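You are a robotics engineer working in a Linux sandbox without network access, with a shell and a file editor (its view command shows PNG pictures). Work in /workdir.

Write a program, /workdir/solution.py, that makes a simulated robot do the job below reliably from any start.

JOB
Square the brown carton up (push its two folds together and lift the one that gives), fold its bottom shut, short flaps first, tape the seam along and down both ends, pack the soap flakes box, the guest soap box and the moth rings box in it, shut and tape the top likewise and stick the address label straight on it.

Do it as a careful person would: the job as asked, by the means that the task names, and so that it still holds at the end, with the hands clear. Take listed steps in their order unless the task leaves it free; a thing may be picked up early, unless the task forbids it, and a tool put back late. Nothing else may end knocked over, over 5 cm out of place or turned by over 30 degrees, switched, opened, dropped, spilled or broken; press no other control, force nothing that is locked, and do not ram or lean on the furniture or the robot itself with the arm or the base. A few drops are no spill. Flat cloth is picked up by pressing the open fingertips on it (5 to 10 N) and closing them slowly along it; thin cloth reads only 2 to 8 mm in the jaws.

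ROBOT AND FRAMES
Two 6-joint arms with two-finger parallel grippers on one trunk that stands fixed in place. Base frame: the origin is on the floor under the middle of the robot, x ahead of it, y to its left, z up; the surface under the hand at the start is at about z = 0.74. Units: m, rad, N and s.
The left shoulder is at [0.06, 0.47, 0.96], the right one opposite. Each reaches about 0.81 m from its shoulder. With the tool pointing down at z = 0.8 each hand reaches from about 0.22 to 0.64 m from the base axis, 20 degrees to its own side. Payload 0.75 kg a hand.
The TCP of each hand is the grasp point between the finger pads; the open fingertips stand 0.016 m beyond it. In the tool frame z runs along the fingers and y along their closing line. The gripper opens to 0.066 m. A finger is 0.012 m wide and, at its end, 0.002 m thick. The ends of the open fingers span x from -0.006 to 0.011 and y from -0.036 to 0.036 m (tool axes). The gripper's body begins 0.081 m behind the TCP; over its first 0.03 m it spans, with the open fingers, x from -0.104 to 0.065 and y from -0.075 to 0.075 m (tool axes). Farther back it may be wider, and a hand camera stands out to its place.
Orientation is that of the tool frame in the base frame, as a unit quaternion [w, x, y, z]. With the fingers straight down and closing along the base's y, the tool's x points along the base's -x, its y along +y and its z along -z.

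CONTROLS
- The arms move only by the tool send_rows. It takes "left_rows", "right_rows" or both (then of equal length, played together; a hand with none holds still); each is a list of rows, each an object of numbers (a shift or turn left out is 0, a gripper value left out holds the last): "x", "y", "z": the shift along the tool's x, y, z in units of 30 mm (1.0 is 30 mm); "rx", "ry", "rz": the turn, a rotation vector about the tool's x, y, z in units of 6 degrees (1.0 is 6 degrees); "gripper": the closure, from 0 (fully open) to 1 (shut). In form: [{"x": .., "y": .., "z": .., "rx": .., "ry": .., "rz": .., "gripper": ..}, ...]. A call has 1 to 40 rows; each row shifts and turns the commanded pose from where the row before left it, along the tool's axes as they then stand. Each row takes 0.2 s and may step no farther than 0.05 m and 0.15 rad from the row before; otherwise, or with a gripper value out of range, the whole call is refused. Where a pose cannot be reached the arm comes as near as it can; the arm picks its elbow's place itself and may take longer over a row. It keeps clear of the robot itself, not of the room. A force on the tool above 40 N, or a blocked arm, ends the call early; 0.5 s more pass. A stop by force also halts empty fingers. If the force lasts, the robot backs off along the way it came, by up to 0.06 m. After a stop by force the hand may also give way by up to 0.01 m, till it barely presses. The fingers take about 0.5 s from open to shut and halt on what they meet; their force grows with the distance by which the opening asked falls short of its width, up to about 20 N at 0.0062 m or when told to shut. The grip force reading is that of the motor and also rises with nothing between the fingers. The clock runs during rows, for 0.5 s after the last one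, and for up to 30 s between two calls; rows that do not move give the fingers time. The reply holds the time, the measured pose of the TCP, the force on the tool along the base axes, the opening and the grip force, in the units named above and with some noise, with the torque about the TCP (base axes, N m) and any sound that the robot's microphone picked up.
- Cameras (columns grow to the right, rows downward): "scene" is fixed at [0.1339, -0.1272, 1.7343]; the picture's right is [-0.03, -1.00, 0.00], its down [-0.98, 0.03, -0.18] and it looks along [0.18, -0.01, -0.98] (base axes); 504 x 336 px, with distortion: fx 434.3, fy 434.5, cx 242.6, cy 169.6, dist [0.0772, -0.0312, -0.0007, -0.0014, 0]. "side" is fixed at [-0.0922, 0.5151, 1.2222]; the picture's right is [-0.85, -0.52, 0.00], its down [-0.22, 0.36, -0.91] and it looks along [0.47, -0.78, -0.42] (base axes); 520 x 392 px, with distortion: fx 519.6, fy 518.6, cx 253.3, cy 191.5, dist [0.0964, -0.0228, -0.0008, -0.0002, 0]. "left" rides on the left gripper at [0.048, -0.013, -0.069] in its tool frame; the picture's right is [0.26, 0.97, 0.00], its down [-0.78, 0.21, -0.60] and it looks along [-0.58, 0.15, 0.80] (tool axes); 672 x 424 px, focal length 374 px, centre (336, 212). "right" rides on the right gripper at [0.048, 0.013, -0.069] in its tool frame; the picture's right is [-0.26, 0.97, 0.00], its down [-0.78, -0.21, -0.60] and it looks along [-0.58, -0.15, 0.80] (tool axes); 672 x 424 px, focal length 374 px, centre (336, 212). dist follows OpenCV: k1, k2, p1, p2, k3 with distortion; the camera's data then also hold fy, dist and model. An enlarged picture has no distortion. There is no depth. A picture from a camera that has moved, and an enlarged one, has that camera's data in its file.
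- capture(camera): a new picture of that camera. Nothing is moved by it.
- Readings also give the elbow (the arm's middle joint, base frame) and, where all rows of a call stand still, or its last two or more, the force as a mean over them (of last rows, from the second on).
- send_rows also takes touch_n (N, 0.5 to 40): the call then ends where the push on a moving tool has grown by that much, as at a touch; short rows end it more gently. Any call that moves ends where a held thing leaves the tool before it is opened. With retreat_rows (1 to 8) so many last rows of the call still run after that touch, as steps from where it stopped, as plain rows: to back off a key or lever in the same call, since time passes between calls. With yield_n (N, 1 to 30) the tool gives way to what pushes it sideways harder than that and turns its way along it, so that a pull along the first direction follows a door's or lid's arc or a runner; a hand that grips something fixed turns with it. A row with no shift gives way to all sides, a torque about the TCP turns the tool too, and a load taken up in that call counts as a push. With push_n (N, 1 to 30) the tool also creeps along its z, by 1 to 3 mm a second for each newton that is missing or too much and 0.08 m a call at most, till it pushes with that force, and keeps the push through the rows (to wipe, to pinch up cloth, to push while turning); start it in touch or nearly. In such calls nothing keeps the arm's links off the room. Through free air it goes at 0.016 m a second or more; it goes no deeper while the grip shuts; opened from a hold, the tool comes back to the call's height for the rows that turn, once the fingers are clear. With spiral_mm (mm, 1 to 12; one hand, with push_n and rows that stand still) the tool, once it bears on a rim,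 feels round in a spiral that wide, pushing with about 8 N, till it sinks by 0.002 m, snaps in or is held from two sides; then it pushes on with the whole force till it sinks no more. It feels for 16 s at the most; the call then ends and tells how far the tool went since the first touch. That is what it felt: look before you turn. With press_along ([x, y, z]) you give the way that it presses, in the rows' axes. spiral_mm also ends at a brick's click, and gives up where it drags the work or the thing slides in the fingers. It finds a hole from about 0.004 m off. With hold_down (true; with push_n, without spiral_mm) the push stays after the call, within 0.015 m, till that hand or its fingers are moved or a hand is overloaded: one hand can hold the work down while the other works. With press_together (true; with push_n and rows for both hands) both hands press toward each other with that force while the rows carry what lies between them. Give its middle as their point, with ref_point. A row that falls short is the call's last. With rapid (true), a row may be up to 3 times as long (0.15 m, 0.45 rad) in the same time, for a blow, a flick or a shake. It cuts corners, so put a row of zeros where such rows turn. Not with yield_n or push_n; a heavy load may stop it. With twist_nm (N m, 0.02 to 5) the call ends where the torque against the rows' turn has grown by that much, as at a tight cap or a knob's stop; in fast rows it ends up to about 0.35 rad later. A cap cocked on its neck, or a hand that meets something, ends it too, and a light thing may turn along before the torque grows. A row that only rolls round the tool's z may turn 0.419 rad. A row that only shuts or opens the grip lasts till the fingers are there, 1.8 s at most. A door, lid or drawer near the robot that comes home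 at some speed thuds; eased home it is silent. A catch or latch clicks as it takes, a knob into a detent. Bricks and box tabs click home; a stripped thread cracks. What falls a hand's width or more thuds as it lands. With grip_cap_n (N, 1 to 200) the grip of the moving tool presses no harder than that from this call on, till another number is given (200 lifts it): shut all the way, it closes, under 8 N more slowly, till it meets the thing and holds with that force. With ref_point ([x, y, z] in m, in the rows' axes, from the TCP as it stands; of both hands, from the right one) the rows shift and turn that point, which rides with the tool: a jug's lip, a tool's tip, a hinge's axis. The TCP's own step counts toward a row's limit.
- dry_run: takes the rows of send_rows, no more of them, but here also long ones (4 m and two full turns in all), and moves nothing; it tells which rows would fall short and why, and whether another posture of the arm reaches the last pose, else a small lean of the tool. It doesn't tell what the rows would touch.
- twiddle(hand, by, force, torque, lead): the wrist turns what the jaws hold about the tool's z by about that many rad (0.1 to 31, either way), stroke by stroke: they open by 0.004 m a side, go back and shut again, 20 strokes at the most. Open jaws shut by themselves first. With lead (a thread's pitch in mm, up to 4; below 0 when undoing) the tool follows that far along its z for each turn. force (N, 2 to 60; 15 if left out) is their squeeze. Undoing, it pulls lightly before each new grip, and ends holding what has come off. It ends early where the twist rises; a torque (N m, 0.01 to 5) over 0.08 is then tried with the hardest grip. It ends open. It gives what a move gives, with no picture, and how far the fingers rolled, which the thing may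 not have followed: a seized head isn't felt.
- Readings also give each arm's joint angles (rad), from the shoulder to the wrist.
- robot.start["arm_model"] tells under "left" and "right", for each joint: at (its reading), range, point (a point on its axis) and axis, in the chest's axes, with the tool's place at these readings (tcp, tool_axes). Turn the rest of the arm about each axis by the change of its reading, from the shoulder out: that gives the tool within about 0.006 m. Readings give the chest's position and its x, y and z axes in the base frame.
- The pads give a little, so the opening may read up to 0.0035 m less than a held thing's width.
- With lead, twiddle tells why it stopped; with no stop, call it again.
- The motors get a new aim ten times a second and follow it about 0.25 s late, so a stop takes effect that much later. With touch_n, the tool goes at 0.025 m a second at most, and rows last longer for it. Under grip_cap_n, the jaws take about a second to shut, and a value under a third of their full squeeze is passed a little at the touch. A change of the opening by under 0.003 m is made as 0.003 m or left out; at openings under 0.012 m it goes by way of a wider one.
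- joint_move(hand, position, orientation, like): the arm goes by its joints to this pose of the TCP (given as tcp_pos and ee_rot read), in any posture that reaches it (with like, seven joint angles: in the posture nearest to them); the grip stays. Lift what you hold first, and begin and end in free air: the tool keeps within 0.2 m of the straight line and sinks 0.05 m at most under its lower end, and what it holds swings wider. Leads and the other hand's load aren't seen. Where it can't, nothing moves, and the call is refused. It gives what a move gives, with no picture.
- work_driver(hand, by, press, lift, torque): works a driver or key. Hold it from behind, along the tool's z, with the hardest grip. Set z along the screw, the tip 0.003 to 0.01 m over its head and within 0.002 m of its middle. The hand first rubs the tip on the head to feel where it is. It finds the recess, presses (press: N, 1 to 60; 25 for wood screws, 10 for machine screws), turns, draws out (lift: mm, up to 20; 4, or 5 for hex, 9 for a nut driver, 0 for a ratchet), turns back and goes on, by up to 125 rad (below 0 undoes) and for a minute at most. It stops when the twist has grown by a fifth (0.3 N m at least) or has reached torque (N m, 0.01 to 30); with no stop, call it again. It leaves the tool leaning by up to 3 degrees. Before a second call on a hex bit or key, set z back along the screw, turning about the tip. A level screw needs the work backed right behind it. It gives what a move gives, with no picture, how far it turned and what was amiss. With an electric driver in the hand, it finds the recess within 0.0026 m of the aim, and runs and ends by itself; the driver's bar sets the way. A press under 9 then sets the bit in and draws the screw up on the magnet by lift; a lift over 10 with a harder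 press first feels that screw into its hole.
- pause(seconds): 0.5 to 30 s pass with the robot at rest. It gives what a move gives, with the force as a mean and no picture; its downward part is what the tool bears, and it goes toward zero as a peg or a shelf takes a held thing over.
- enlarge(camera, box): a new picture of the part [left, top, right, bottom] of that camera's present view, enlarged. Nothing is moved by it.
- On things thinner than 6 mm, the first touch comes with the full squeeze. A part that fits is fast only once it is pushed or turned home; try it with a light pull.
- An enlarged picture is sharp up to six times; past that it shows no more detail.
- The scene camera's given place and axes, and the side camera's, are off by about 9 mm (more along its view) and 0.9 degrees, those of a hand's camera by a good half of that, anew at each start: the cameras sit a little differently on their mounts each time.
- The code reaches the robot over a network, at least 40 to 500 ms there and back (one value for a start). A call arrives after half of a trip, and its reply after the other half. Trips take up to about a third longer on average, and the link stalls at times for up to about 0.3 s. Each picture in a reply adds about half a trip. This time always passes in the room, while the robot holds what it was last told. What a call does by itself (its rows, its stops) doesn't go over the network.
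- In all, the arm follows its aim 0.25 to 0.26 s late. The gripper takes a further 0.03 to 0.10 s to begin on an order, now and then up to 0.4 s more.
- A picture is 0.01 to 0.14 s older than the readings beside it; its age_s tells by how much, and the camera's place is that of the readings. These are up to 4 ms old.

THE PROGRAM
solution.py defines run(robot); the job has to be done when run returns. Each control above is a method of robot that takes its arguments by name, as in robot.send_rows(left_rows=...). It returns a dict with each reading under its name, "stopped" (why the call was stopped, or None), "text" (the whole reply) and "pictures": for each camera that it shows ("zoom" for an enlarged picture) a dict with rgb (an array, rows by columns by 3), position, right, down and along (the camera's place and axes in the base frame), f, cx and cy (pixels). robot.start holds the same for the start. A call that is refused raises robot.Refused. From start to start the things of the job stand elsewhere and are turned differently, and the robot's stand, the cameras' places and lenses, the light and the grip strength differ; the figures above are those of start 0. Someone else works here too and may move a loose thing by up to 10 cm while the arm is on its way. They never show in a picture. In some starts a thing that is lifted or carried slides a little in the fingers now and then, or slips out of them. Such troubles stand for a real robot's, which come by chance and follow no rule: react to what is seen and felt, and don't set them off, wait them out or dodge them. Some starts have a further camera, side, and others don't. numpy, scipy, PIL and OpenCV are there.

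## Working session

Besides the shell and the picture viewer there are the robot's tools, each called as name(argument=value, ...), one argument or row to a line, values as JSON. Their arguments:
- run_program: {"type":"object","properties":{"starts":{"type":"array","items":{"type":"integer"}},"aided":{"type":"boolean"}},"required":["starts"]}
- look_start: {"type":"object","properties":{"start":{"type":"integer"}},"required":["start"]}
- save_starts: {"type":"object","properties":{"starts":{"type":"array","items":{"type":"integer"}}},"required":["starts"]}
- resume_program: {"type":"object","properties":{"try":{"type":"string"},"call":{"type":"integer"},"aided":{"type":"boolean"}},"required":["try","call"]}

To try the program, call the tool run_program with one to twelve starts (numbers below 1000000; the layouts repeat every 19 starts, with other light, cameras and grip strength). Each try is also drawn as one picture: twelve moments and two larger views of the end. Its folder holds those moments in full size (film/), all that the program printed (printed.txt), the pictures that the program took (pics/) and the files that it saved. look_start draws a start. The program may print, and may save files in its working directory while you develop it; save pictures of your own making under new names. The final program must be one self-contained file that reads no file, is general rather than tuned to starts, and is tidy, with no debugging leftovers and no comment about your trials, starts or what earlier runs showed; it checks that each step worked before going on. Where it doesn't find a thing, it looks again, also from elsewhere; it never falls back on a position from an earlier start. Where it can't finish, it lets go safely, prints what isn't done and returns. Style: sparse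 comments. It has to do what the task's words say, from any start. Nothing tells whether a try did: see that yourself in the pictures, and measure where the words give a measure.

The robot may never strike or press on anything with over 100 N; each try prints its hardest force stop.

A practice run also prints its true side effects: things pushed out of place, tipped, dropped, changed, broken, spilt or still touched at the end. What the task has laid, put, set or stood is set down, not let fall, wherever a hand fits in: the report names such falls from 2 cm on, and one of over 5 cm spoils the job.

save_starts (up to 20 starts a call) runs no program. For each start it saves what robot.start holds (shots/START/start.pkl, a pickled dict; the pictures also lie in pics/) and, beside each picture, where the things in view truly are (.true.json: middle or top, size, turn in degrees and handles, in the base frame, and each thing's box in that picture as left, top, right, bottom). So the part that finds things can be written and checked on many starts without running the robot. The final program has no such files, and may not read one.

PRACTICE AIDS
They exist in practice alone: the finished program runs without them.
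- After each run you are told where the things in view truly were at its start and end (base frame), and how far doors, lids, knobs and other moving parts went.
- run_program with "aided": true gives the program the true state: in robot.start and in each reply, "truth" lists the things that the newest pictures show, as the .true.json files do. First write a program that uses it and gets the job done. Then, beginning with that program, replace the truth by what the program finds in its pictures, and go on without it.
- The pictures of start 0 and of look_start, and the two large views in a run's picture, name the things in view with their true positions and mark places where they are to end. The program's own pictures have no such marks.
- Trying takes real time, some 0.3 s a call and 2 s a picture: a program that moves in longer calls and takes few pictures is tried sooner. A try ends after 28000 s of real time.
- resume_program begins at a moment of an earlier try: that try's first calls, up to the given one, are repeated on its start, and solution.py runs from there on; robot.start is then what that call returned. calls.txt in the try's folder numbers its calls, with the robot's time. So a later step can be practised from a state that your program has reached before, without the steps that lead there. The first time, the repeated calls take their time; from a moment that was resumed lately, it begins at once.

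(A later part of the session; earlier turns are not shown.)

```bash
cd /workdir; cat p/g_strokes.py
```

```text
# ---------------------------------------------------------------- strokes: what one hand does in a step

ENOUGH = 0.015


class Stroke:
    """Named phases of poses, made anew from the things as they were last seen, in one of several variants."""

    def __init__(self, make, hand, *things, enough=ENOUGH):
        self.make, self.hand, self.things, self.enough = make, hand, things, enough
        self.variant, self.path, self.slack = make.variants[0], None, None

    def phases(self, variant=None):
        return self.make(self.hand, *self.things, **(variant or self.variant))

    def __getitem__(self, phase):
        return self.phases()[phase]

    def touches(self):
        return [self.things[0].name if name == 'box' else name for name in self.make.touches]

    def kept_apart(self, phases):
        """The room between the hand and the stroke's carton in the phases that must not touch it."""
        cartons = (thing.solids() for thing in self.things if isinstance(thing, Carton))
        hands = [placed(self.tool(), *pose) for name in self.make.apart for pose in phases[name]]
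        return gaps(np.array(hands), joined(cartons)).min() - 0.008 if hands else ENOUGH

    def tool(self):
        loads = [thing.load() for thing in self.things if isinstance(thing, HeldGun)]
        return joined([hand_shape(self.hand, self.make.width), *loads])


def stroke(width=OPEN, touches=('carton',), apart=(), cost=0.02, **choices):
    """Declares a stroke. Of its variants the first are best: each later one loses a share of the room that counts."""
    def declare(make):
        make.width, make.touches, make.apart, make.cost = width, touches, apart, cost
        make.variants = [dict(zip(choices, values)) for values in itertools.product(*choices.values())]
        make.variants.sort(key=lambda variant: sum(choices[key].index(value) for key, value in variant.items()))
        return make
    return declare


def leaning(out, lean):
    """The direction of fingers that point down while the hand leans out."""
    return -Z * cos(lean) - out * sin(lean)


def raised(pose, by):
    return moved(pose, by * Z)


@stroke(touches=(), side=(0, 25, -25, 70, 140), steep=(48, 60), flip=(1, -1))
def watch(hand, thing, side, steep, flip):
    """Aims the hand's camera at a thing from its own side."""
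    line = rot(Z, -SIDE[hand] * side) @ vec(0, -SIDE[hand] * cos(steep), sin(steep))
    return dict(start=[looking(hand, thing.middle() + 0.38 * line, thing.middle(), flip * Z)])


def sliding(start, end):
    """The carton's places on its way over the table, which bends toward the robot, where there is more room."""
    for share in sweep(0, 1, 0.125):
        ahead = share ** 2 if end.x > start.x else 1 - (1 - share) ** 2.5
        yield start.towards(end, share).but(x=start.towards(end, ahead).x)


def pressing(hand, c, x, z, lean, sign):
    return tip_at(c.at(x, 0, z + 0.0045 * sin(lean)), frame(leaning(SIDE[hand] * c.ex, lean), sign * c.ey))


@stroke(lean=(25, 0, 42), sign=(1, -1))
def drag(hand, carton, target, lean, sign):
    """The open fingertips press on the two folded long flaps and take the carton along."""
    way = [pressing(hand, c, 0, -0.001, lean, sign) for c in sliding(carton, target)]
    return dict(start=[raised(way[0], 0.1)], near=[raised(way[0], 0.055)], press=way[:1], go=way, away=[raised(way[-1], 0.1)])


@stroke(0, lean=(0, 20, 40), sign=(1, -1))
def tow(hand, carton, target, lean, sign):
    """The shut fingers press the lying carton flat at its middle and take it along."""
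    def pose(c, wall=0):
        return pressing(hand, c, WIDTH * cos(wall) - WIDTH / 2, WIDTH * sin(wall) + 0.005, lean, sign)
    walls = sweep(carton.wall, 0, 8)
    return dict(start=[raised(pose(carton, walls[0]), 0.06)], near=[raised(pose(carton, walls[0]), 0.012)],
                press=[pose(carton, wall) for wall in walls], go=[*map(pose, sliding(carton, target))],
                away=[pose(target, wall) for wall in walls[::-1]] + [raised(pose(target, walls[0]), 0.06)])


def slanted(out, lean):
    return frame_x(leaning(out, lean), out * cos(lean) - Z * sin(lean))


# Arms that press toward each other yield forward.
CLAMP_DRIFT = 0.005 * X


@stroke(lean=(12, 25, 3))
def slide(hand, carton, target, lean):
    """One of two hands that take the flat carton between them by its folds."""
    def pose(c, gap, up=0.0):
        fold = c.at(0.075 + SIDE[hand] * (0.183 + gap), 0, up - 0.0005 + 0.009 * sin(lean))
        return tip_at(fold, slanted(SIDE[hand] * c.ex, lean), x=-0.001)
    return dict(start=[pose(carton, 0.014, 0.06)], near=[pose(carton, 0.012, 0.014)], down=[pose(carton, 0.01)],
                clamp=[pose(carton, -0.005)], go=[moved(pose(c, -0.005), -0.7 * CLAMP_DRIFT) for c in sliding(carton, target)],
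                free=[pose(target, 0.012)], away=[pose(target, 0.014, 0.06)])


def wall_angles(c):
    """Where the walls stand now, and the angles at which to feel while they come apart."""
    first = c.wall if c.wall > 10 else 2
    return first, [angle for angle in (8, 20, 32) if angle > first], sweep(min(max(first, 32) + 4, 86), 90, 4.5)


@stroke()
def stop_fold(hand, c):
    """Holds the fold that stays on the table."""
    def pose(angle, gap=0.0):
        lean = np.interp(angle, [25, 85], [3, 52])
        return tip_at(c.at(-0.105 - gap, 0, -0.001 + 0.009 * sin(lean)), slanted(-c.ex, lean), x=-0.001)
    first, opening, rest = wall_angles(c)
    return dict(start=[raised(pose(first, 0.012 + 0.03 * sin(first)), 0.06)], near=[raised(pose(first, 0.01), 0.012)],
                down=[pose(first, 0.008)], squeeze=[pose(first)], open=[*map(pose, opening)], upright=[*map(pose, rest)],
                away=[raised(pose(90, 0.03), 0.02), raised(pose(60, 0.08), 0.1)])


@stroke(cost=0.8, lean=(30, 22))
def lift_fold(hand, c, lean):
    """Pushes the other fold toward it and lifts it over."""
    def pose(angle, gap=0.0):
        fold = vec(0.213 + 0.147 * cos(angle), 0.004 + 0.147 * sin(angle))
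        x, z = fold + gap * unit(fold)
        depth = np.interp(angle, [20, 70], [0.0025, 0.005])
        return tip_at(c.at(x - 0.105, 0, z - np.interp(angle, [50, 90], [0, 0.008])),
                      slanted(c.ex, np.interp(angle, [30, 90], [lean, -10])), x=-0.001 - 0.42 * depth, depth=depth)
    first, opening, rest = wall_angles(c)
    return dict(start=[raised(pose(first, 0.014), 0.055)], near=[raised(pose(first, 0.012), 0.012)],
                down=[pose(first, 0.012)], squeeze=[pose(first, -0.012 if opening else -0.004)],
                open=[pose(angle, -0.0133 + angle / 6000) for angle in opening],
                upright=[pose(angle, -0.005) for angle in rest],
                lift=[raised(pose(90, -0.005), 0.03)], away=[raised(pose(90, 0.02), 0.08)])


@stroke(0, swing=(30, 10), dip=(0.2, 0.45), sign=(1, -1))
def brace(hand, c, swing, dip, sign):
    """Folds a short bottom flap in while the carton lies, so that it keeps the walls from springing back."""
    def pose(angle, off=0.0):
        off, turn = off + 0.003, swing * angle / 100
        point = c.at(-0.1035 + 0.06 * sin(angle) - off * cos(angle), -0.05 - 0.06 * cos(angle) - off * sin(angle), 0.1)
        return tip_at(point, frame_x(c.axes @ vec(cos(turn), sin(turn), -dip), -sign * Z))
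    return dict(start=[pose(0, 0.07)], near=[pose(0, 0.008)], fold=[pose(angle) for angle in sweep(0, 100, 8)],
                away=[pose(angle, 0.006) for angle in sweep(90, 10, 20)] + [pose(0, 0.06)])


def carried(start, via, end, turn, share, up=0.0):
    """The middle of the carton's walls and its attitude on its way to via, rolled toward the robot there, and on to the end."""
    place, roll = start.towards(via, min(share, 1)).towards(end, max(share - 2, 0)), -turn * np.clip(share - 1, 0, 1)
    middle = 0.078 * Z if start.lying else -HEIGHT / 2 * Z
    lowest = ((corners(start.shape()) - middle) @ rot(X, roll)[2]).min()
    return vec(place.x, place.y, place.z - lowest + up), place.axes @ rot(X, roll), middle


def carry_shares(turn):
    return [0, 0.5, *sweep(1, 2, 10 / max(turn, 10)), 2.5, 3]


def carry_sweep(start, via, end, turn):
    ways = (carried(start, via, end, turn, share, 0.02) for share in carry_shares(turn))
    return joined(placed(start.shape(), centre - axes @ middle, axes) for centre, axes, middle in ways)


@stroke(twist=(-18, 18, 0, -36, 36), tilt=(7, 0, 14), sign=(1, -1))
def carry(hand, start, via, end, turn, twist, tilt, sign, squeeze=-0.002):
    """One of two hands that clamp the carton between its end walls."""
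    def pose(share, gap, up=0.0):
        centre, axes, _ = carried(start, via, end, turn, share, up)
        centre = centre - CLAMP_DRIFT * (gap < 0 and share + up > 0)
        out, lean = SIDE[hand] * X, tilt * (1 - 2 * np.clip(share - 1, 0, 1) * (turn == 180))
        if start.lying:
            grip, tool = 0.022 * Z, frame(-out * cos(tilt - 7) + Y * sin(tilt - 7) * np.clip(share - 1, 0, 1), sign * Z)
        else:
            grip, tool = (-0.012 if turn else 0.012) * Z, frame_x(leaning(out, 90 - lean), rot(X, twist) @ Z * sign)
        return tip_at(centre + axes @ (grip + out * (0.108 + gap)), axes @ tool)
    return dict(start=[pose(0, 0.05, 0.12)], near=[pose(0, 0.045, 0.03), pose(0, 0.025)], clamp=[pose(0, squeeze)],
                lift=[pose(0, squeeze, 0.02)], go=[pose(share, squeeze, 0.02) for share in carry_shares(turn)],
                lower=[pose(3, squeeze)], free=[pose(3, 0.025)], away=[pose(3, 0.045, 0.03), pose(3, 0.05, 0.12)])


def straddling(c, side, along, lean, tilt, sign):
    """One open finger folds a flap while the other comes down outside its wall and holds the carton back."""
    out = c.out(side)
    axes = frame(leaning(out, lean) * cos(tilt) + c.ex * sin(tilt), sign * (out * cos(lean) - Z * sin(lean)))
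    return lambda angle, off=0.0: tip_at(c.on_flap(side, angle, OPEN * cos(lean) - 0.0055, off) + along, axes, y=-sign * 0.034)


@stroke(sign=(1, -1))
def hold_short(hand, c, sign):
    pose, rest = straddling(c, 'left', 0.032 * c.ey, 48, 0, sign), min(c.left, 60)
    return dict(start=[raised(pose(rest, 0.028), 0.06)], near=[pose(rest, 0.014)],
                half=[pose(angle) for angle in np.linspace(rest - 10, max(rest, 40), 11)],
                fold=[pose(angle) for angle in np.linspace(max(rest, 40), 97, 9)],
                away=[moved(pose(97), 0.02 * Z - 0.03 * c.ex), moved(pose(97), 0.11 * Z - 0.08 * c.ex)])


@stroke()
def span_shorts(hand, c):
    """Folds the right flap with one finger; then each finger holds one short flap down."""
    def pose(angle, off=0.0, inward=0.0, lean=12):
        point = c.on_flap('right', angle, 0.055, off) + 0.032 * c.ey - inward * c.ex
        return tip_at(point, frame(leaning(c.ex, max(lean, 8 - angle)), -c.ex), y=-0.033)
    rest, over = min(c.right, 60), 0.0165 if c.legs else 0.022
    return dict(start=[raised(pose(rest, 0.02), 0.07)], near=[pose(rest, 0.014)],
                half=[pose(angle) for angle in np.linspace(rest - 10, max(rest, 40), 11)],
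                fold=[pose(angle) for angle in np.linspace(max(rest, 40), 92, 9)],
                span=[pose(92, 0, over - 0.0035), pose(98, 0, over, 0)],
                away=[raised(pose(98, 0, over, 0), 0.02), pose(90, 0.1, -0.05, 30)])


@stroke(0.05, sign=(1, -1))
def pinch_long(hand, c, sign):
    """Takes the near flap by its end and rolls it about its crease, which puts no push on the carton."""
    def pose(angle, lead=0.0, back=0.0):
        roll = angle + lead
        axes = frame(c.ex * cos(15) - (Z * cos(roll) + c.ey * sin(roll)) * sin(15), sign * (c.ey * cos(roll) - Z * sin(roll)))
        return tip_at(c.on_flap('near', angle, 0.056, -0.0017) - (0.083 + back) * c.ex, axes)
    rest = min(c.near, 42)
    return dict(start=[raised(pose(rest, 0, 0.075), 0.04)], near=[pose(rest, 0, 0.05)], around=[pose(rest)],
                fold=[pose(angle, min(angle - rest, 14)) for angle in sweep(rest, 72, 4.5)],
                back=[pose(angle) for angle in sweep(65, 42, 8)],
                away=[pose(42, 0, 0.06), moved(pose(42, 0, 0.06), 0.05 * (Z - c.ey))])


@stroke(sign=(1, -1))
def hold_long(hand, c, sign):
    pose, rest = straddling(c, 'near', -0.05 * c.ex, 22, 22, sign), min(c.near, 60)
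    return dict(start=[moved(pose(rest, 0.04), 0.04 * Z - 0.05 * c.ex)], near=[pose(rest - 8, 0.025), pose(rest - 5, 0.006)],
                fold=[pose(angle) for angle in sweep(rest - 5, 98, 6.5)],
                away=[pose(75, 0.01), pose(50, 0.03), moved(pose(50, 0.03), 0.05 * Z - 0.04 * c.ex)])


@stroke(0, sign=(1, -1))
def push_long(hand, c, sign):
    axes, rest = frame_x(c.axes @ vec(-0.61, -0.18, -0.77), sign * Z), min(c.far, 60)

    def pose(angle, off=0.0):
        return tip_at(c.on_flap('far', angle, 0.057, off + 0.003) - 0.04 * c.ex, axes)
    return dict(start=[moved(pose(rest, 0.03), 0.08 * Z + 0.04 * c.ex)], near=[raised(pose(rest, 0.025), 0.04), pose(rest, 0.016)],
                fold=[pose(angle) for angle in sweep(rest - 12, 96, 6.5)],
                away=[raised(pose(75), 0.02), raised(pose(65), 0.06), moved(pose(65), 0.09 * Z + 0.06 * c.ex)])


def spreading(hand, c, side, lean):
    out = SIDE[hand] * c.ex

    def pose(angle):
        return tip_at(c.on_flap(side, angle, 0.058, -0.0067), frame_x(leaning(out, lean), -out))
    inside = max(getattr(c, side), 0) + 16
    return dict(start=[moved(pose(inside), 0.08 * Z + 0.03 * out)], near=[raised(pose(inside), 0.035)], enter=[pose(inside)],
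                bend=[pose(angle) for angle in sweep(16, -58, 6.5)],
                away=[*map(pose, (-45, -30, -12)), moved(pose(-12), 0.06 * Z + 0.02 * out), moved(pose(-12), 0.09 * Z + 0.05 * out)])


@stroke(0)
def spread_short(hand, c):
    return spreading(hand, c, hand, 20)


@stroke(0)
def spread_long(hand, c):
    return spreading(hand, c, {'left': 'near', 'right': 'far'}[hand], 35)


def handling(box, entry, target, tilt, offset, over, side):
    """Grips a box from above and sets it down elsewhere; the target's turn says how the hand stands there."""
    def pose(b, up=0.0):
        return tip_at(b.at(0, offset, b.size[2] - 0.016 + up), b.axes @ rot(X, tilt) @ frame(-Z, -X))
    box = box.but(yaw=target.yaw + side + wrap(box.yaw - target.yaw - side, 90 if box.size[0] == box.size[1] else 180))
    return dict(start=[pose(box, 0.085)], near=[pose(box, 0.036)], around=[pose(box)], lift=[pose(box, over)],
                go=[pose(box.towards(entry, share), over) for share in sweep(0, 1, 0.25)], over=[pose(target, 0.62 * over)],
                above=[pose(target, 0.012)], down=[pose(target)], out=[pose(target, 0.03)],
                away=[pose(target, 0.62 * over), pose(entry, over)])


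@stroke(touches=('box',), tilt=(0, 15, -15), side=(45, -45, 135, -135))
def park_box(hand, box, target, tilt, side):
    return handling(box, target, target, tilt, 0, 0.1, side)


# Where a box goes in the carton, how the hand tilts, and how far off the middle it grips.
PACKING = {'soap flakes box': (0.039, 0.014, 14, 0), 'guest soap box': (-0.037, -0.027, 0, 0.004),
           'moth rings box': (-0.035, 0.042, 18, -0.002)}


def packed(box, c, along=None):
    x, y, _ = c.at(along or PACKING[box.name][0], PACKING[box.name][1])
    return box.but(x=x, y=y, yaw=c.yaw, height=0.008)


@stroke(touches=('carton', 'box'), side=(45, -45, 135, -135))
def pack_box(hand, box, c, side):
    return handling(box, packed(box, c, -0.045), packed(box, c), *PACKING[box.name][2:], 0.185, side)


def gun_arc(gun, angle, tilt, slid=0.0):
    """The hand's pose on the handle when the gun is raised about its roller end."""
    ahead, up = 0.241 - (0.241 + slid) * cos(angle) + 0.03 * sin(angle), (0.241 + slid) * sin(angle) - 0.03 * (1 - cos(angle))
    return gun.at(ahead, 0, up + 0.006), gun.axes @ rot(Y, -tilt) @ DOWN @ rot(Z, 180 * gun.flipped)


def hanging(gun, tilt=0):
    return vec(0.35, min(gun.y, -0.45), 1.09), rot(Y, -tilt) @ DOWN


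@stroke(touches=('tape gun',))
def take_gun(hand, gun):
    """The gun swings down in the grip as it is raised; the hand tilts to meet it."""
    grip = gun_arc(gun, 0, 0)
    return dict(start=[raised(grip, 0.13)], near=[raised(grip, 0.05)], around=[grip],
                lift=[gun_arc(gun, angle, min(0.6 * angle, 38)) for angle in sweep(0, 66, 6)],
                hang=[raised(gun_arc(gun, 66, 38), 0.06), hanging(gun, 24 if gun.flipped else -24), hanging(gun)])


@stroke(0.02, touches=('tape gun',))
def align_gun(hand, gun, held):
    """Tilting lets the gun's weight turn it back in line with the fingers."""
    return dict(start=[hanging(gun)], tilt=[hanging(gun, math.copysign(26, held.swing)), hanging(gun)])


@stroke(touches=('tape gun',), tilt=(20, 30))
def lay_gun(hand, gun, swing, slid, tilt):
    first = 90 - tilt - swing
    touch = gun_arc(gun, first, tilt, slid)
    return dict(start=[hanging(gun)], near=[raised(touch, 0.06), raised(touch, 0.012)], touch=[touch],
                lay=[raised(gun_arc(gun, angle, tilt * angle / first, slid), -0.002) for angle in sweep(first, 0, 5)],
                away=[raised(gun_arc(gun, 0, 0, slid), 0.12)])


WALL_PRESSES = sweep(-0.003, 0.024, 0.003)


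def rolling(c, held, x, z, lean, facing, press, give=6.2, skew=0.0):
    """The roller pressed on a place of the seam's line, on a face from 0 (left wall) by 90 (top) to 180 (right wall)."""
    def axes(angle):
        pull = rot(Z, skew) @ c.ex
        return np.column_stack([leaning(pull, angle), Z * sin(angle) - pull * cos(angle), cross(Z, pull)])
    roller = c.at(x, 0, z) + (Z * sin(facing) - c.ex * cos(facing)) * (0.0125 - press)
    origin, turn = held.but(give=0).in_hand()
    R = axes(lean - give) @ turn.T
    return roller - axes(lean) @ Gun.ROLLER - R @ origin + 0.006 * Z, R


@stroke(0.02, touches=('tape gun',))
def show_gun(hand, c, held):
    return dict(start=[rolling(c, held, 0, 0.1, 45, 90, 0, 0)])


def holding(c, along, turn, lean, sign):
    axes = c.axes @ rot(Z, turn) @ frame(leaning(-X, lean), sign * Y)
    return lambda up, across=0.0: tip_at(c.at(along, across, up), axes)


@stroke(sign=(1, -1))
def hold_end(hand, c, sign):
    """Holds both long flaps down at the left end."""
    pose = holding(c, -0.08, 0, 42, sign)
    clear = moved(pose(0.11), -0.02 * c.ex)
    return dict(start=[clear], near=[pose(0.065)], press=[pose(-0.012)], away=[pose(0.04), clear])


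@stroke(sign=(1, -1))
def hold_edge(hand, c, sign):
    """Holds the carton down by its near flap, clear of the seam."""
    pose = holding(c, -0.035, 80, 47, sign)
    return dict(start=[pose(0.08, -0.1)], near=[pose(0.025, -0.052)], press=[pose(-0.025, -0.052)],
                away=[pose(0.02, -0.052), pose(0.08, -0.1)])


@stroke(0.02, touches=('carton', 'tape gun'))
def tape_right(hand, c, held):
    """From the middle of the seam to the right end and down that wall."""
    pose = functools.partial(rolling, c, held)
    return dict(start=[pose(0.1, 0.1, 45, 90, 0, 0)], near=[pose(-0.02, 0.045, 45, 90, 0, 0), pose(-0.02, 0.015, 45, 90, 0, 0)],
                press=[pose(-0.02, 0.0015, 45, 90, 0.012)],
                top=[pose(x, 0.0015, np.interp(x, [0.03, 0.108], [45, 60]), 90, 0.012) for x in sweep(-0.02, 0.108, 0.01)],
                edge=[pose(0.122, 0.004, 65, 135, 0, 4), pose(0.118, -0.02, 80, 180, 0, -4.3)],
                land=[pose(0.108, -0.02, 80, 180, press, -4.3) for press in WALL_PRESSES],
                wall=[pose(0.108, -0.052, 80, 180, press, -4.3) for press in WALL_PRESSES[::-1]],
                away=[pose(0.16, -0.02, 60, 180, 0, 0), pose(0.2, 0.05, 35, 180, 0, 0)])


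@stroke(0.02, touches=('carton', 'tape gun'), cost=0.17, lean=(6, 9, 11, 13, 16))
def tape_left(hand, c, held, lean, press=0.018):
    """Up the left wall and along the seam, onto the first strip. The more the gun leans, the sooner its frame meets the edge."""
    pose = functools.partial(rolling, c, held)
    return dict(start=[pose(0.06, 0.06, 33, 90, 0, 0)],
                near=[pose(-0.135, 0.035, 26, 0, 0, 0), pose(-0.118, -0.04, lean + 1, 0, 0, 0, -5)],
                press=[pose(-0.108, -0.04, lean, 0, press, skew=-5)],
                wall=[pose(-0.108, z, np.interp(z, [-0.04, 0], [lean, lean + 5]), 0, press, skew=-5) for z in sweep(-0.04, 0, 0.005)],
                edge=[pose(-0.108, 0.0015, np.interp(facing, [0, 90], [lean + 5, 21]), facing, 0.018 - 0.008 * facing / 90,
                           skew=-5 * cos(facing)) for facing in sweep(11, 90, 12)],
                top=[pose(x, 0.0015, np.interp(x, [-0.108, 0], [21, 30]), 90, 0.012) for x in sweep(-0.1, 0, 0.01)],
                away=[pose(0.1, 0.08, 40, 90, 0, 0)])


LABEL_SIDE = -0.03


@stroke(0.026, touches=('carton', 'label feeder'), apart=('start', 'near', 'around', 'peel'), sign=(1, -1), turn=(-25, -45, -5))
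def take_label(hand, label, c, sign, turn):
    """Pinches the end that juts out of the feeder, and lays the label's other end down first."""
    def pose(point, way, pitch, back=0.0):
        axes = rot(cross(Z, way), pitch) @ frame(rot(Z, turn) @ way, sign * Z)
        return tip_at(point - back * axes[:, 2], axes)
    end, spot, way = label.at(0, -0.042), c.at(-0.042, LABEL_SIDE, 0.002), c.ex
    high = max(spot[2] + 0.07 - end[2], 0.06)
    return dict(start=[raised(pose(end, label.ey, 12, 0.06), 0.06)], near=[pose(end, label.ey, 12, 0.04)],
                around=[pose(end, label.ey, 12)], peel=[raised(pose(end, label.ey, 12, 0.02), 0.03)],
                go=[raised(pose(end, label.ey, 12, 0.03), high), raised(pose(spot, way, 28), 0.07)],
                lay=[raised(pose(spot, way, 28), 0.012)],
                out=[moved(pose(spot, way, 28), 0.012 * Z - 0.035 * way)],
                away=[moved(pose(spot, way, 28), 0.08 * Z - 0.08 * way)])


@stroke(0.04, sign=(1, -1), lean=(25, 10))
def press_label(hand, c, label, sign, lean):
    axes = frame(leaning(c.ex, lean), sign * c.ey)
    phases = dict(start=[tip_at(label.at(0, 0.07, 0.08), axes)])
    for i, along in enumerate((0.04, 0.015, -0.015, -0.04)):
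        above = tip_at(label.at(0, along, 0.016), axes)
        phases.update({f'above {i}': [above], f'press {i}': [raised(above, -0.023)], f'lift {i}': [above]})
    return dict(phases, away=phases['start'])
```

```bash
cd /workdir; cat p/k_job.py p/m_run.py; sed -n 1,250p p/l_steps.py
```

```text
# ---------------------------------------------------------------- looking and moving on purpose

class Worker:
    """Keeps track of the things and carries out strokes."""

    def __init__(self, robot):
        self.arms = Arms(robot)
        self.room, self.eyes = Room(self.arms), Eyes(self.arms)
        self.things, self.held = {}, None

    def rest(self, *hands):
        """Takes hands high up beside their shoulders, out of the way."""
        self.update()
        for hand in hands:
            places = [vec(waist, -0.2, 1.35, 0, 1.9, waist) for waist in (-0.25, 0, 0.25)]
            self.room.travel(hand, max(places, key=lambda q: min(self.room.slack(hand, q[None], self.arms.tool_shape(hand)), 0.01)))

    def scan(self, hand, count):
        """Pictures of the table from well-spread postures."""
        random, goals, views = self.room.random, [], []
        while len(goals) < count:
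            eye = random.uniform((0.15, -0.05, 1.0), (0.42, 0.4, 1.2)) * [1, -SIDE[hand], 1]
            target = vec(random.uniform(0.38, 0.6), 0.4 * eye[1] + random.uniform(-0.25, 0.1), 0.78)
            for q in postures(hand, [looking(hand, eye, target, rot(Z, random.uniform(0, 360)) @ X)])[:1]:
                if abs(q[0, 3]) < 2 and q[0, 4] > 0.3 and q[0, 1] > -0.35 and self.room.slack(hand, q, hand_shape(hand, OPEN)) > 0.02:
                    goals.append(q[0])
        while goals:
            self.room.travel(hand, goals.pop(np.argmin(norm((goals - self.arms.aim[hand]) * LEVER))))
            self.arms.pause()
            views.append(self.eyes.take(hand))
        self.rest(hand)
        return views

    def calibrate(self):
        """Finds the errors of the joints and cameras; gives the calibrated views and the points seen in them."""
        arms, room, eyes = self.arms, self.room, self.eyes
        room.put('unseen', joined([block((0.17, -1, 0.7), (1, 1, 0.84)), block((0.5, -0.6, 0.7), (1, 0.3, 1.02))]), 0.03)
        if 'side' in eyes.fixed:
            place = eyes.stated('side')[0]
            room.put('side camera', joined([solid(place, (0.05, 0.05, 0.04)), solid(place - 0.3 * Z, (0.025, 0.025, 0.3))]))
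        self.rest(*HANDS)
        views = [view for name in eyes.fixed for view in eyes.quarters(name)]
        for count in (11, 6, 6):
            views += self.scan('right', count) + self.scan('left', count)
            fix, points, support = calibrate(views)
            if min(support['left'], support['right'], 8 * support['scene']) >= 500:
                break
        arms.pause()
        views += [eyes.take(hand) for hand in HANDS]
        eyes.fix = fix
        eyes.white = {name: table_tint([view for view in views if view.name == name]) for name in fix}
        for hand in HANDS:
            arms.aim[hand] = arms.aim[hand] + fix[hand][6:] - arms.offset[hand]
            arms.offset[hand] = fix[hand][6:]
        for view in views:
            view.eye, view.axes = camera_pose(view.name, view.given, fix[view.name])
            view.white = eyes.white[view.name]
        return [view for view in views if view.name != 'side'], points

    def update(self):
        for name, thing in self.things.items():
            self.room.put(name, thing.bulk(), 0.015 if name in BOXES else 0.025)
        if self.held:
            self.room.put(self.held.name, NOTHING)

    def cover(self, thing):
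        return joined(other.solids() for name, other in self.things.items()
                      if name != thing.name and not (self.held and name == self.held.name))

    def views_of(self, thing, border):
        """New pictures from all cameras that have a thing in sight."""
        self.arms.pause()
        points = corners(grown(thing.solids(), border)).reshape(-1, 3)
        views = [self.eyes.around('scene', points)]
        for hand in HANDS:
            eye, axes = camera_pose(hand, self.arms.read_joints(hand), self.eyes.fix[hand])
            local = (points - eye) @ axes
            if ((np.abs(local[:, :2]) < local[:, 2:] * [0.85, 0.53]).all(1) & (local[:, 2] < 0.55)).mean() > 0.2:
                views.append(self.eyes.take(hand))
        return [view for view in views if view]

    def look(self, thing):
        """Fits a thing to new pictures, if need be to wider ones. Gives the pictures."""
        for border in (0.018, 0.13):
            views = self.views_of(thing, border)
            fit = locate(thing, views, self.cover(thing))
            if fit.share > 0.45:
                thing.become(fit.thing)
                self.update()
                return views
        raise Trouble(f'the {thing.name} is not to be seen')

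    def check(self, thing):
        before = thing.but()
        views = self.look(thing)
        if thing.distance(before) > 0.025:
            raise Trouble(f'the {thing.name} has moved')
        return views

    def free_hands(self):
        return [hand for hand in HANDS if not len(self.arms.load[hand])]

    def watch(self, thing):
        self.update()
        for hand in self.free_hands():
            stroke = Stroke(watch, hand, thing)
            if rate(self.room, stroke) > 0:
                self.ready(stroke)

    def still_near(self, thing):
        """Looks for a thing about its last place, from afar and then from close by."""
        for close in (False, True):
            if close:
                self.watch(thing)
            fit = locate(thing, self.views_of(thing, 0.1), self.cover(thing))
            if fit.share > 0.7:
                thing.become(fit.thing)
                return True

    def seek(self, thing, variants):
        """Looks for a thing all over the table, from more and more places."""
        views, cover = [], self.cover(thing)
        for spots in ((), (0.42, -0.5), (0.1, -0.2)):
            for y in spots:
                self.watch(thing.but(x=0.38, y=y))
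                self.arms.pause()
                views += map(self.eyes.take, self.free_hands())
            self.rest(*HANDS)
            self.arms.pause()
            views += self.eyes.quarters('scene')
            guess, share, _ = find(variants, views, 45, cover)
            if share > 0.35:
                self.watch(guess)
                fit = best_fit([guess, *guess.variants()], self.views_of(guess, 0.03), cover)
                if fit.share > 0.55:
                    return thing.become(fit.thing)
        raise Trouble(f'the {thing.name} is lost')

    def back_off(self):
        """Lets go of all but the tape gun, and draws the hands back along their fingers and upward."""
        arms = self.arms
        arms.relax()
        if self.held and not self.grips('right', GUN_HANDLE):
            self.held, arms.load['right'] = None, NOTHING
        self.update()
        for hand in reversed(HANDS):
            if arms.unsure[hand]:
                arms.swing(hand, arms.joints(hand))
            if hand in self.free_hands() and arms.opening(hand) > arms.width[hand] + 0.002:
                arms.grip(hand, min(arms.opening(hand) + 0.012, OPEN), grip_cap_n=200)
            pose, ways = arms.goal(hand), itertools.product((0.035, 0.018, 0), (0.06, 0.03))
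            for back, up in ways if self.room.slack(hand, arms.aim[hand][None], arms.tool_shape(hand)) < 0.02 else ():
                track = [moved(pose, -back * pose[1][:, 2] + rise * Z) for rise in (0.003, up)]
                q = nearest_posture(hand, track, arms.aim[hand])
                if q is not None and joint_room(q - arms.offset[hand]) > -0.02:
                    self.move({hand: track}, 0.008)
                    break

    def grips(self, hand, width):
        return abs(self.arms.opening(hand) + 0.001 - width) < 0.007

    def ready(self, *strokes, busy=()):
        """Brings hands to the starts of their strokes, and an idle hand out of their way."""
        arms, room = self.arms, self.room
        self.update()
        for stroke in strokes:
            if rate(room, stroke) < -0.006:
                raise Trouble(f'no room for the {stroke.hand} hand to work')
        waiting = [hand for hand in HANDS if hand not in busy]
        for stroke in strokes:
            hand, other = stroke.hand, OTHER[stroke.hand]
            waiting.remove(hand)
            path = stroke.path if len(strokes) == 1 else stroke.path[:1]
            if other in waiting and gaps(arm_shape(hand, thinned(path), stroke.tool()), arms.shape(other)).min() < 0.045:
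                self.rest(other)
            if not len(arms.load[hand]) and arms.width[hand] != stroke.make.width:
                arms.grip(hand, stroke.make.width, grip_cap_n=200)
            room.travel(hand, stroke.path[0])

    def perform(self, *strokes, **steps):
        """Carries out the named phases, each in steps of the given length."""
        for phase, step in steps.items():
            self.do(phase, *strokes, step=step)

    def do(self, phase, *strokes, step=0.02, turn=0.12):
        self.move({stroke.hand: stroke[phase] for stroke in strokes}, step, turn)

    def move(self, tracks, step=0.02, turn=0.12):
        if not self.arms.move(tracks, step, turn):
            raise Trouble('a hand was stopped')


def run(robot):
    job = Job(robot)
    steps = job.steps()
    for done, (what, step, *arguments) in enumerate(steps):
        try:
            job.attempt(step, *arguments)
        except Exception as error:
            print(f'Could not {what}: {error}.\nNot done: ' + '; '.join(name for name, *_ in steps[done:]))
            return job.give_up()
    print('The carton is packed, taped and labelled.')
# ---------------------------------------------------------------- the job

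class Job(Worker):
    carton = property(lambda self: self.things['carton'])
    gun = property(lambda self: self.things['tape gun'])

    def __init__(self, robot):
        super().__init__(robot)
        self.noted, self.bare, self.gun_place, self.turned, self.pinch = {}, [], None, None, None

    def attempt(self, step, *arguments):
        """Does a step. After trouble the hands back off, all is looked at anew, and the step goes on from how things are."""
        for tries in range(5):
            try:
                if tries:
                    self.recover()
                return step(*arguments)
            except (Trouble, self.arms.robot.Refused) as trouble:
                print(f'{trouble}; trying again' if tries < 4 else trouble)
        raise Trouble('it failed five times')

    def recover(self):
        self.back_off()
        if not self.things:
            return
        self.rest(*HANDS)
        c = self.carton
        for thing in [c] if self.pinch else self.things.values():
            if thing is c and self.turned:
                self.seek(c, [*c.variants(), self.turned])
            elif not (thing is self.gun and self.held or self.still_near(thing)):
                self.seek(thing, thing.variants())
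        self.turned = None
        if self.bare or min(c.near, c.far) < 75:
            self.inspect()
        self.arrange()

    def inspect(self):
        """Finds how the carton's walls and flaps stand, from above and from both sides."""
        c = self.carton
        self.rest(*HANDS)
        views, cover = self.look(c), self.cover(c)
        self.watch(c)
        views += self.look(c)
        c.become(best_fit(c.variants(), views, cover).thing if c.lying else fit_flaps(c, views, cover))

    def give_up(self):
        for action in (self.back_off, lambda: self.held and self.lay_gun(), lambda: self.rest(*HANDS)):
            try:
                action()
            except (Trouble, self.arms.robot.Refused) as trouble:
                print(trouble)

    def prepare(self):
        self.things, leaflet, (self.room.near_edge, self.room.left_edge) = survey(*self.calibrate())
        del self.room.things['unseen']
        self.room.put('leaflet', leaflet)

    def has_moved(self, thing):
        return thing.name not in self.noted or thing.distance(self.noted[thing.name]) > 0.015

    def label(self):
        feeder = self.things['label feeder']
        return Label(x=feeder.x, y=feeder.y, z=feeder.z, yaw=feeder.yaw)

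    def arrange(self):
        """Plans the carton's places among the gun and the feeder, and stands the boxes aside, the easiest first."""
        room, neighbours = self.room, [self.gun_place or self.gun, self.things['label feeder']]
        if any(map(self.has_moved, neighbours)):
            self.update()
            room.put('tape gun', neighbours[0].bulk())
            for name in BOXES:
                room.put(name, NOTHING)
            self.plan = plan_places(room, self.carton, self.label())
            self.noted = {thing.name: thing.but() for thing in neighbours}
        pack = self.plan['top'].thing
        boxes = [box for name, box in self.things.items() if name in BOXES and not self.carton.holds(box)]
        while any(map(self.has_moved, boxes)):
            self.update()
            box = max(filter(self.has_moved, boxes), key=lambda box: rate(room, Stroke(park_box, 'left', box, box)))
            later = [Stroke(pack_box, 'left', other, pack) for other in boxes if not self.has_moved(other)]
            rate_all(room, later)
            busy = joined([swept(later), *(swept(self.plan[name].needs) for name in self.plan if name not in ('label', 'top tape'))])
            spot = parking(room, box, pack, busy).thing
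            self.handle(Stroke(park_box, 'left', box, spot), spot)
            self.check(box)
            self.noted[box.name] = box.but()

    def handle(self, stroke, target):
        arms, box = self.arms, stroke.things[0]
        self.ready(stroke)
        self.check(box)
        self.do('near', stroke)
        self.check(box)
        self.do('around', stroke, step=0.01)
        arms.grip('left', 0, grip_cap_n=12)
        for phase, step in dict(lift=0.025, go=0.025, over=0.02, above=0.015, down=0.004).items():
            if not self.grips('left', box.size[0]):
                raise Trouble(f'the {box.name} is not in the hand')
            if not arms.move({'left': stroke[phase]}, step, 0.12) and self.grips('left', box.size[0]):
                here, (lifted,), (gripped,) = arms.goal('left'), stroke['lift'], stroke['around']
                self.move({'left': [raised(here, lifted[0][2] - here[0][2]), lifted, raised(gripped, 0.015)]}, 0.015)
                self.do('around', stroke, step=0.004)
                raise Trouble(f'the {box.name} met something on its way')
        arms.grip('left', box.size[0] + 0.008)
        self.perform(stroke, out=0.01, away=0.025)
        box.become(target)

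    def bring(self, name, needs):
        """Moves the carton to its planned place, unless it has room enough where it is."""
        c, room, place = self.carton, self.room, self.plan[name]
        for enough in (0.009, 0.006, 0.003, 0, -0.004):
            self.update()
            if rate_all(room, needs(c)) >= min(enough, place.slack - 0.004):
                return
            target = c.but(x=place.thing.x, y=place.thing.y, yaw=place.thing.yaw)
            if c.lying and c.wall > 75:
                return
            if c.lying:
                way = needs_to_shift(room, slide, HANDS, c, target)
                direct = rate_all(room, way) if c.wall < 6 else -1
                if direct < 0.002:
                    wish = target.but(y=(c.y + target.y) / 2 if c.wall < 6 else target.y, yaw=c.yaw)
                    detour = best_place(room, wish, lambda via: needs_to_shift(room, slide, HANDS, via.but(wall=2), target.but(wall=2))
                                        + needs_to_shift(room, tow, ['right' if c.y < 0 else 'left'], c, via), 0)
                    way = detour.needs[-1:] if detour.slack > direct + 0.003 else way
            else:
                ways = [(0, (carry, HANDS))] + [(0.006, (drag, [hand])) for hand in HANDS if min(c.near, c.far) > 25]
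                way = best_of(room, ways, lambda way: needs_to_shift(room, *way, c, target)).needs
            self.shift([need for need in way if isinstance(need, Stroke)])
        raise Trouble('the carton does not come to its place')

    def shift(self, strokes):
        """Carries out strokes that take the carton somewhere."""
        c, steps = self.carton, dict(near=0.022, down=0.004, press=0.004, clamp=0.005, lift=0.008, go=0.016, lower=0.004, free=0.008)
        target = [thing for thing in strokes[0].things if isinstance(thing, Carton)][-1]
        self.ready(*strokes)
        self.check(c)
        self.turned = target if (target.lying, target.legs) != (c.lying, c.legs) else None
        for phase in list(strokes[0].phases())[1:]:
            self.do(phase, *strokes, step=steps.get(phase, 0.02), turn=0.105)
            if phase == 'clamp' and strokes[0].make is carry:
                self.tighten(strokes)
        c.become(target)
        self.look(c)
        self.turned = None

    def tighten(self, strokes):
        for squeeze in (-0.0038, -0.0055, -0.007, -0.0085):
            if (self.arms.force('left') - self.arms.force('right'))[1] > 2 * 23:
                break
            for stroke in strokes:
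                stroke.variant = dict(stroke.variant, squeeze=squeeze)
            self.do('clamp', *strokes)

    def square(self):
        """Opens the flat carton and holds it square until a short flap is folded in."""
        arms, c = self.arms, self.carton
        if c.wall > 75 and c.left > 25:
            return
        via, end = self.plan['stand'].thing, self.plan['bottom'].thing
        self.bring('square', lambda c: needs_to_square(self.room, c) + needs_to_carry(c.but(wall=85, left=45), via, end, 90))
        left, right = both = Stroke(stop_fold, 'left', c), Stroke(lift_fold, 'right', c)
        self.ready(*both)
        self.check(c)
        self.perform(*both, near=0.02, down=0.004, squeeze=0.005)
        for one, other in zip(left['open'], right['open']):
            arms.correct('left', Z)
            arms.correct('right', c.ex)
            self.move({'left': [one], 'right': [other]}, 0.008)
        arms.relax()
        ease = 0
        for i in range(0, len(left['upright']), 2):
            self.move({'left': left['upright'][i:i + 2], 'right': [raised(pose, ease) for pose in right['upright'][i:i + 2]]}, 0.012)
            ease += 0.0005 * max(arms.force('right')[2] - 16, 0)
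            if arms.force('right') @ c.ex > 28:
                raise Trouble('the carton does not open')
        c.wall = 90
        self.do('away', left, step=0.015)
        self.check(c)
        stroke = Stroke(brace, 'left', c)
        self.ready(stroke, busy=['right'])
        self.perform(stroke, near=0.02, fold=0.009, away=0.02)
        self.perform(right, lift=0.008, away=0.02)
        c.become(c, wall=84, left=44)
        self.look(c)
        if c.wall < 75:
            raise Trouble('the carton does not stay square')

    def stand(self):
        if self.carton.lying:
            self.shift(clamping(self.carton, self.plan['stand'].thing, self.plan['bottom'].thing, 90))

    def shut(self, place):
        """Folds the short flaps, keeps them down, and folds the long ones over them."""
        c, self.bare = self.carton, ['right', 'left']
        if min(c.near, c.far) > 30 and min(c.left, c.right) > 70:
            return
        self.bring(place, lambda c: needs_to_shut(self.room, c))
        span = self.fold_shorts()
        self.fold_near_flap()
        hold = Stroke(hold_long, 'left', c)
        self.ready(hold, busy=['right'])
        self.check(c)
        self.perform(hold, near=0.012, fold=0.008)
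        c.near = 90
        self.do('away', span, step=0.012)
        push = Stroke(push_long, 'right', c)
        self.ready(push, busy=['left'])
        self.check(c)
        self.perform(push, near=0.02, fold=0.008)
        self.do('away', hold, push, step=0.012)
        c.become(c, near=50, far=45, left=87, right=87)
        self.inspect()
        if min(c.near, c.far) < 30 or min(c.left, c.right) < 70:
            raise Trouble('the flaps stand open')

    def fold_shorts(self):
        c = self.carton
        left, right = both = Stroke(hold_short, 'left', c), Stroke(span_shorts, 'right', c)
        self.ready(*both)
        self.check(c)
        self.do('near', *both)
        if c.left > 30:
            self.perform(left, half=0.008, fold=0.008)
            c.become(c, wall=88, left=90)
            self.check(c)
            both = [right]
        self.perform(*both, half=0.008, fold=0.008)
        c.become(c, wall=90, left=90, right=90)
        if c.legs:
            self.check(c)
        self.do('span', right, step=0.005, turn=0.05)
        self.do('away', left, step=0.012)
        return right

    def fold_near_flap(self):
        arms, c = self.arms, self.carton
        pinch = Stroke(pinch_long, 'left', c)
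        self.ready(pinch, busy=['right'])
        if fit_flaps(c, self.check(c), self.cover(c), ['left']).left < 70:
            raise Trouble('the left flap is not held down')
        self.perform(pinch, near=0.02, around=0.015)
        arms.grip('left', 0)
        self.do('fold', pinch, step=0.008, turn=0.14)
        if arms.opening('left') > 0.012:
            raise Trouble('the long flap jams on a short one')
        self.do('back', pinch, step=0.01, turn=0.14)
        arms.grip('left', 0.03)
        self.do('away', pinch)
```

```bash
cd /workdir; sed -n 250,480p p/l_steps.py
```

```text
        self.do('away', pinch)
        c.near = 36

    def tape(self, place):
        """Lays two strips that overlap in the middle of the seam, and each again if it is not seen afterwards."""
        c = self.carton
        if self.gun_place and not self.held:
            self.return_gun()
        while self.bare:
            if self.held:
                self.steady_gun()
                if self.held.z > 0.032 or rate_all(self.room, needs_to_tape(self.room, c)) < -0.004:
                    self.lay_gun()
            if not self.held:
                self.bring(place, lambda c: needs_to_tape(self.room, c))
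                self.take_gun()
                self.steady_gun()
            self.tape_right() if self.bare[0] == 'right' else self.tape_left()
            del self.bare[0]
        self.return_gun()
        self.watch(c)
        self.bare = bare_ends(c, self.look(c))
        if self.bare:
            raise Trouble(f'tape is missing on the {" and ".join(self.bare)}')

    def take_gun(self):
        arms, gun = self.arms, self.gun
        stroke = Stroke(take_gun, 'right', gun)
        self.ready(stroke)
        self.check(gun)
        self.do('near', stroke)
        self.check(gun)
        self.gun_place = self.gun_place or gun.but()
        self.do('around', stroke, step=0.012)
        arms.grip('right', 0)
        self.held = HeldGun(z=0.012)
        arms.load['right'] = self.held.load()
        self.do('lift', stroke, step=0.025)
        self.do('hang', stroke, turn=0.08)

    def measure_gun(self):
        """Finds how the gun sits in the hand, which the scene camera sees while it leans."""
        arms, held = self.arms, self.held
        if not self.grips('right', GUN_HANDLE):
            raise Trouble('the tape gun is not in the hand')
        self.ready(Stroke(show_gun, 'right', self.carton, held))
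        arms.pause()
        arms.load['right'], held.tool = NOTHING, arms.pose('right')
        views = self.views_of(held, 0.07)
        guesses = [held.but(x=0, z=z, swing=swing, give=-3) for z in sweep(0.006, 0.048, 0.014) for swing in sweep(-30, 30, 5)]
        fit = max((refine(guess, views, held.doubts) for guess in guesses), key=lambda fit: fit.share)
        held.become(fit.thing if fit.share > 0.3 else held, give=0)
        arms.load['right'] = held.load()
        if fit.share <= 0.3:
            raise Trouble('the tape gun is not to be seen in the hand')

    def steady_gun(self):
        self.measure_gun()
        if abs(self.held.swing) > 12:
            stroke = Stroke(align_gun, 'right', self.gun, self.held)
            self.ready(stroke)
            self.do('tilt', stroke, turn=0.08)
            self.held.swing = 0
            self.measure_gun()

    def lay_gun(self):
        arms = self.arms
        self.steady_gun()
        self.gun.become(self.gun_place, flipped=False)
        stroke = Stroke(lay_gun, 'right', self.gun, self.held.swing, self.held.z - 0.014)
        self.ready(stroke)
        self.perform(stroke, near=0.02, touch=0.004, lay=0.022)
        arms.grip('right', OPEN)
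        arms.load['right'], self.held = NOTHING, None
        self.do('away', stroke)
        self.look(self.gun)

    def return_gun(self):
        for _ in range(3):
            if self.held:
                self.lay_gun()
            if self.gun.distance(self.gun_place) < 0.03 and not self.gun.flipped and abs(wrap(self.gun.yaw - self.gun_place.yaw)) < 18:
                self.gun_place = None
                return
            self.take_gun()
        raise Trouble('the tape gun does not come back to its place')

    def tape_right(self):
        arms, c = self.arms, self.carton
        hold, roll = Stroke(hold_end, 'left', c), Stroke(tape_right, 'right', c, self.held)
        self.ready(hold)
        self.check(c)
        self.perform(hold, near=0.02, press=0.008)
        c.become(c.flaps(90, 89))
        self.check(c)
        self.ready(roll, busy=['left'])
        self.perform(roll, near=0.02, press=0.004, top=0.009, edge=0.008)
        arms.heard, opening = '', arms.opening('right')
        for i, pose in enumerate(roll['land']):
            stuck = 'rip' in arms.heard
            self.move({'right': [pose]}, 0.004)
            if stuck or arms.opening('right') > opening + 0.0006:
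                break
        self.move({'right': [roll['wall'][-1 - i]]}, 0.006)
        self.do('away', roll, step=0.015)
        self.do('away', hold, step=0.015)
        c.become(best_fit([c, c.flaps(88, 50)], self.look(c), self.cover(c)).thing)
        if min(c.near, c.far) < 75:
            raise Trouble('the tape does not hold the flaps')

    def tape_left(self):
        c = self.carton
        hold, roll = Stroke(hold_edge, 'left', c), Stroke(tape_left, 'right', c, self.held, enough=0.004)
        self.ready(hold)
        self.check(c)
        self.perform(hold, near=0.02, press=0.005)
        self.ready(roll, busy=['left'])
        self.perform(roll, near=0.015, press=0.004, wall=0.006, edge=0.006, top=0.009, away=0.015)
        self.do('away', hold, step=0.012)
        self.look(c)

    def turn_over(self):
        via, end = self.plan['turn over'].thing, self.plan['top'].thing
        if not self.carton.legs:
            self.bring('turn over', lambda c: needs_to_carry(c, via, end, 180))
            self.shift(clamping(self.carton, via, end, 180))

    def spread(self):
        """Bends the top flaps outward, so that the hand fits in between them."""
        c = self.carton
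        self.bring('top', lambda c: needs_to_pack(self.room, c))
        for make, rests in ((spread_short, dict(left=-26, right=-26)), (spread_long, dict(near=-22, far=-22))):
            if max(getattr(c, side) for side in rests) > -14:
                both = [Stroke(make, hand, c) for hand in HANDS]
                self.ready(*both)
                self.check(c)
                self.perform(*both, near=0.02, enter=0.012, bend=0.008, away=0.018)
                c.become(c, **rests)
                self.look(c)
        if max(getattr(c, side) for side in SIDES) > -14:
            raise Trouble('the top flaps do not stay open')

    def pack(self, name):
        box, c = self.things[name], self.carton
        if not c.holds(box):
            self.check(c)
            self.handle(Stroke(pack_box, 'left', box, c), packed(box, c))
            self.rest('left')
            self.check(box)
        del self.things[name], self.room.things[name]

    def peel_label(self):
        arms, c = self.arms, self.carton
        self.pinch, arms.load['left'] = None, NOTHING
        self.look(self.things['label feeder'])
        label = self.label()
        self.bring('label', lambda c: needs_to_label(self.room, c, label))
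        take = Stroke(take_label, 'left', label, c.but())
        self.ready(take)
        self.check(c)
        self.check(label)
        self.do('near', take)
        self.check(label)
        self.do('around', take, step=0.008)
        arms.grip('left', 0)
        self.pinch, arms.load['left'] = take, solid(0.055 * Z, (0.05, 0.002, 0.05))
        self.perform(take, peel=0.008, go=0.02)

    def lay_label(self):
        """Lays the label's far end on the carton, and sets it right while it still lies loose. Gives its place."""
        c, take, aim = self.carton, self.pinch, self.pinch.things[1]
        self.look(c)
        aim.become(c)
        spot, seen = label_spot(c), label_spot(c)
        for last in (False, False, True):
            self.move({'left': take['go'][-1:]})
            self.do('lay', take, step=0.008)
            self.look(seen)
            if last or seen.distance(spot) < 0.01 and abs(seen.yaw - spot.yaw) < 2.5:
                return seen
            aim.yaw += spot.yaw - seen.yaw
            aim.x, aim.y = (spot.at() + rot(Z, spot.yaw - seen.yaw) @ (aim.at() - seen.at()))[:2]
            seen.become(spot)

    def find_label(self):
        self.watch(self.carton)
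        self.look(self.carton)
        seen = label_spot(self.carton)
        self.look(seen)
        return seen

    def stick_label(self):
        arms = self.arms
        if not self.pinch or self.still_near(self.label()):
            self.peel_label()
        elif len(arms.load['left']):
            self.room.travel('left', self.pinch.path[-1])
        press = Stroke(press_label, 'right', self.carton, self.lay_label() if len(arms.load['left']) else self.find_label())
        self.ready(press, busy=['left'] * len(arms.load['left']))
        for i in range(4):
            self.perform(press, **{f'above {i}': 0.015, f'press {i}': 0.004})
            if len(arms.load['left']):
                arms.grip('left', 0.007)
                arms.load['left'] = NOTHING
                self.perform(self.pinch, out=0.005, away=0.02)
            self.do(f'lift {i}', press, step=0.008)
        self.do('away', press)

    def check_label(self):
        c, seen = self.carton, self.find_label()
        if abs(seen.yaw - label_spot(c).yaw) > 6 or not all(c.holds(Thing(x=x, y=y)) for x, y, _ in corners(seen.solids())[0]):
            raise RuntimeError('it is not straight on the carton')

    def steps(self):
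        return [('find the things', self.prepare), ('stand the boxes aside', self.arrange),
                ('square the carton up', self.square), ('stand it on its head', self.stand),
                ('fold the bottom shut', self.shut, 'bottom'), ('tape the bottom', self.tape, 'bottom tape'),
                ('turn the carton over', self.turn_over), ('spread the top flaps', self.spread),
                *((f'pack the {name}', self.pack, name) for name in BOXES),
                ('fold the top shut', self.shut, 'top'), ('tape the top', self.tape, 'top tape'),
                ('stick the label on', self.stick_label), ('check the label', self.check_label),
                ('take the hands away', self.rest, *HANDS)]
```

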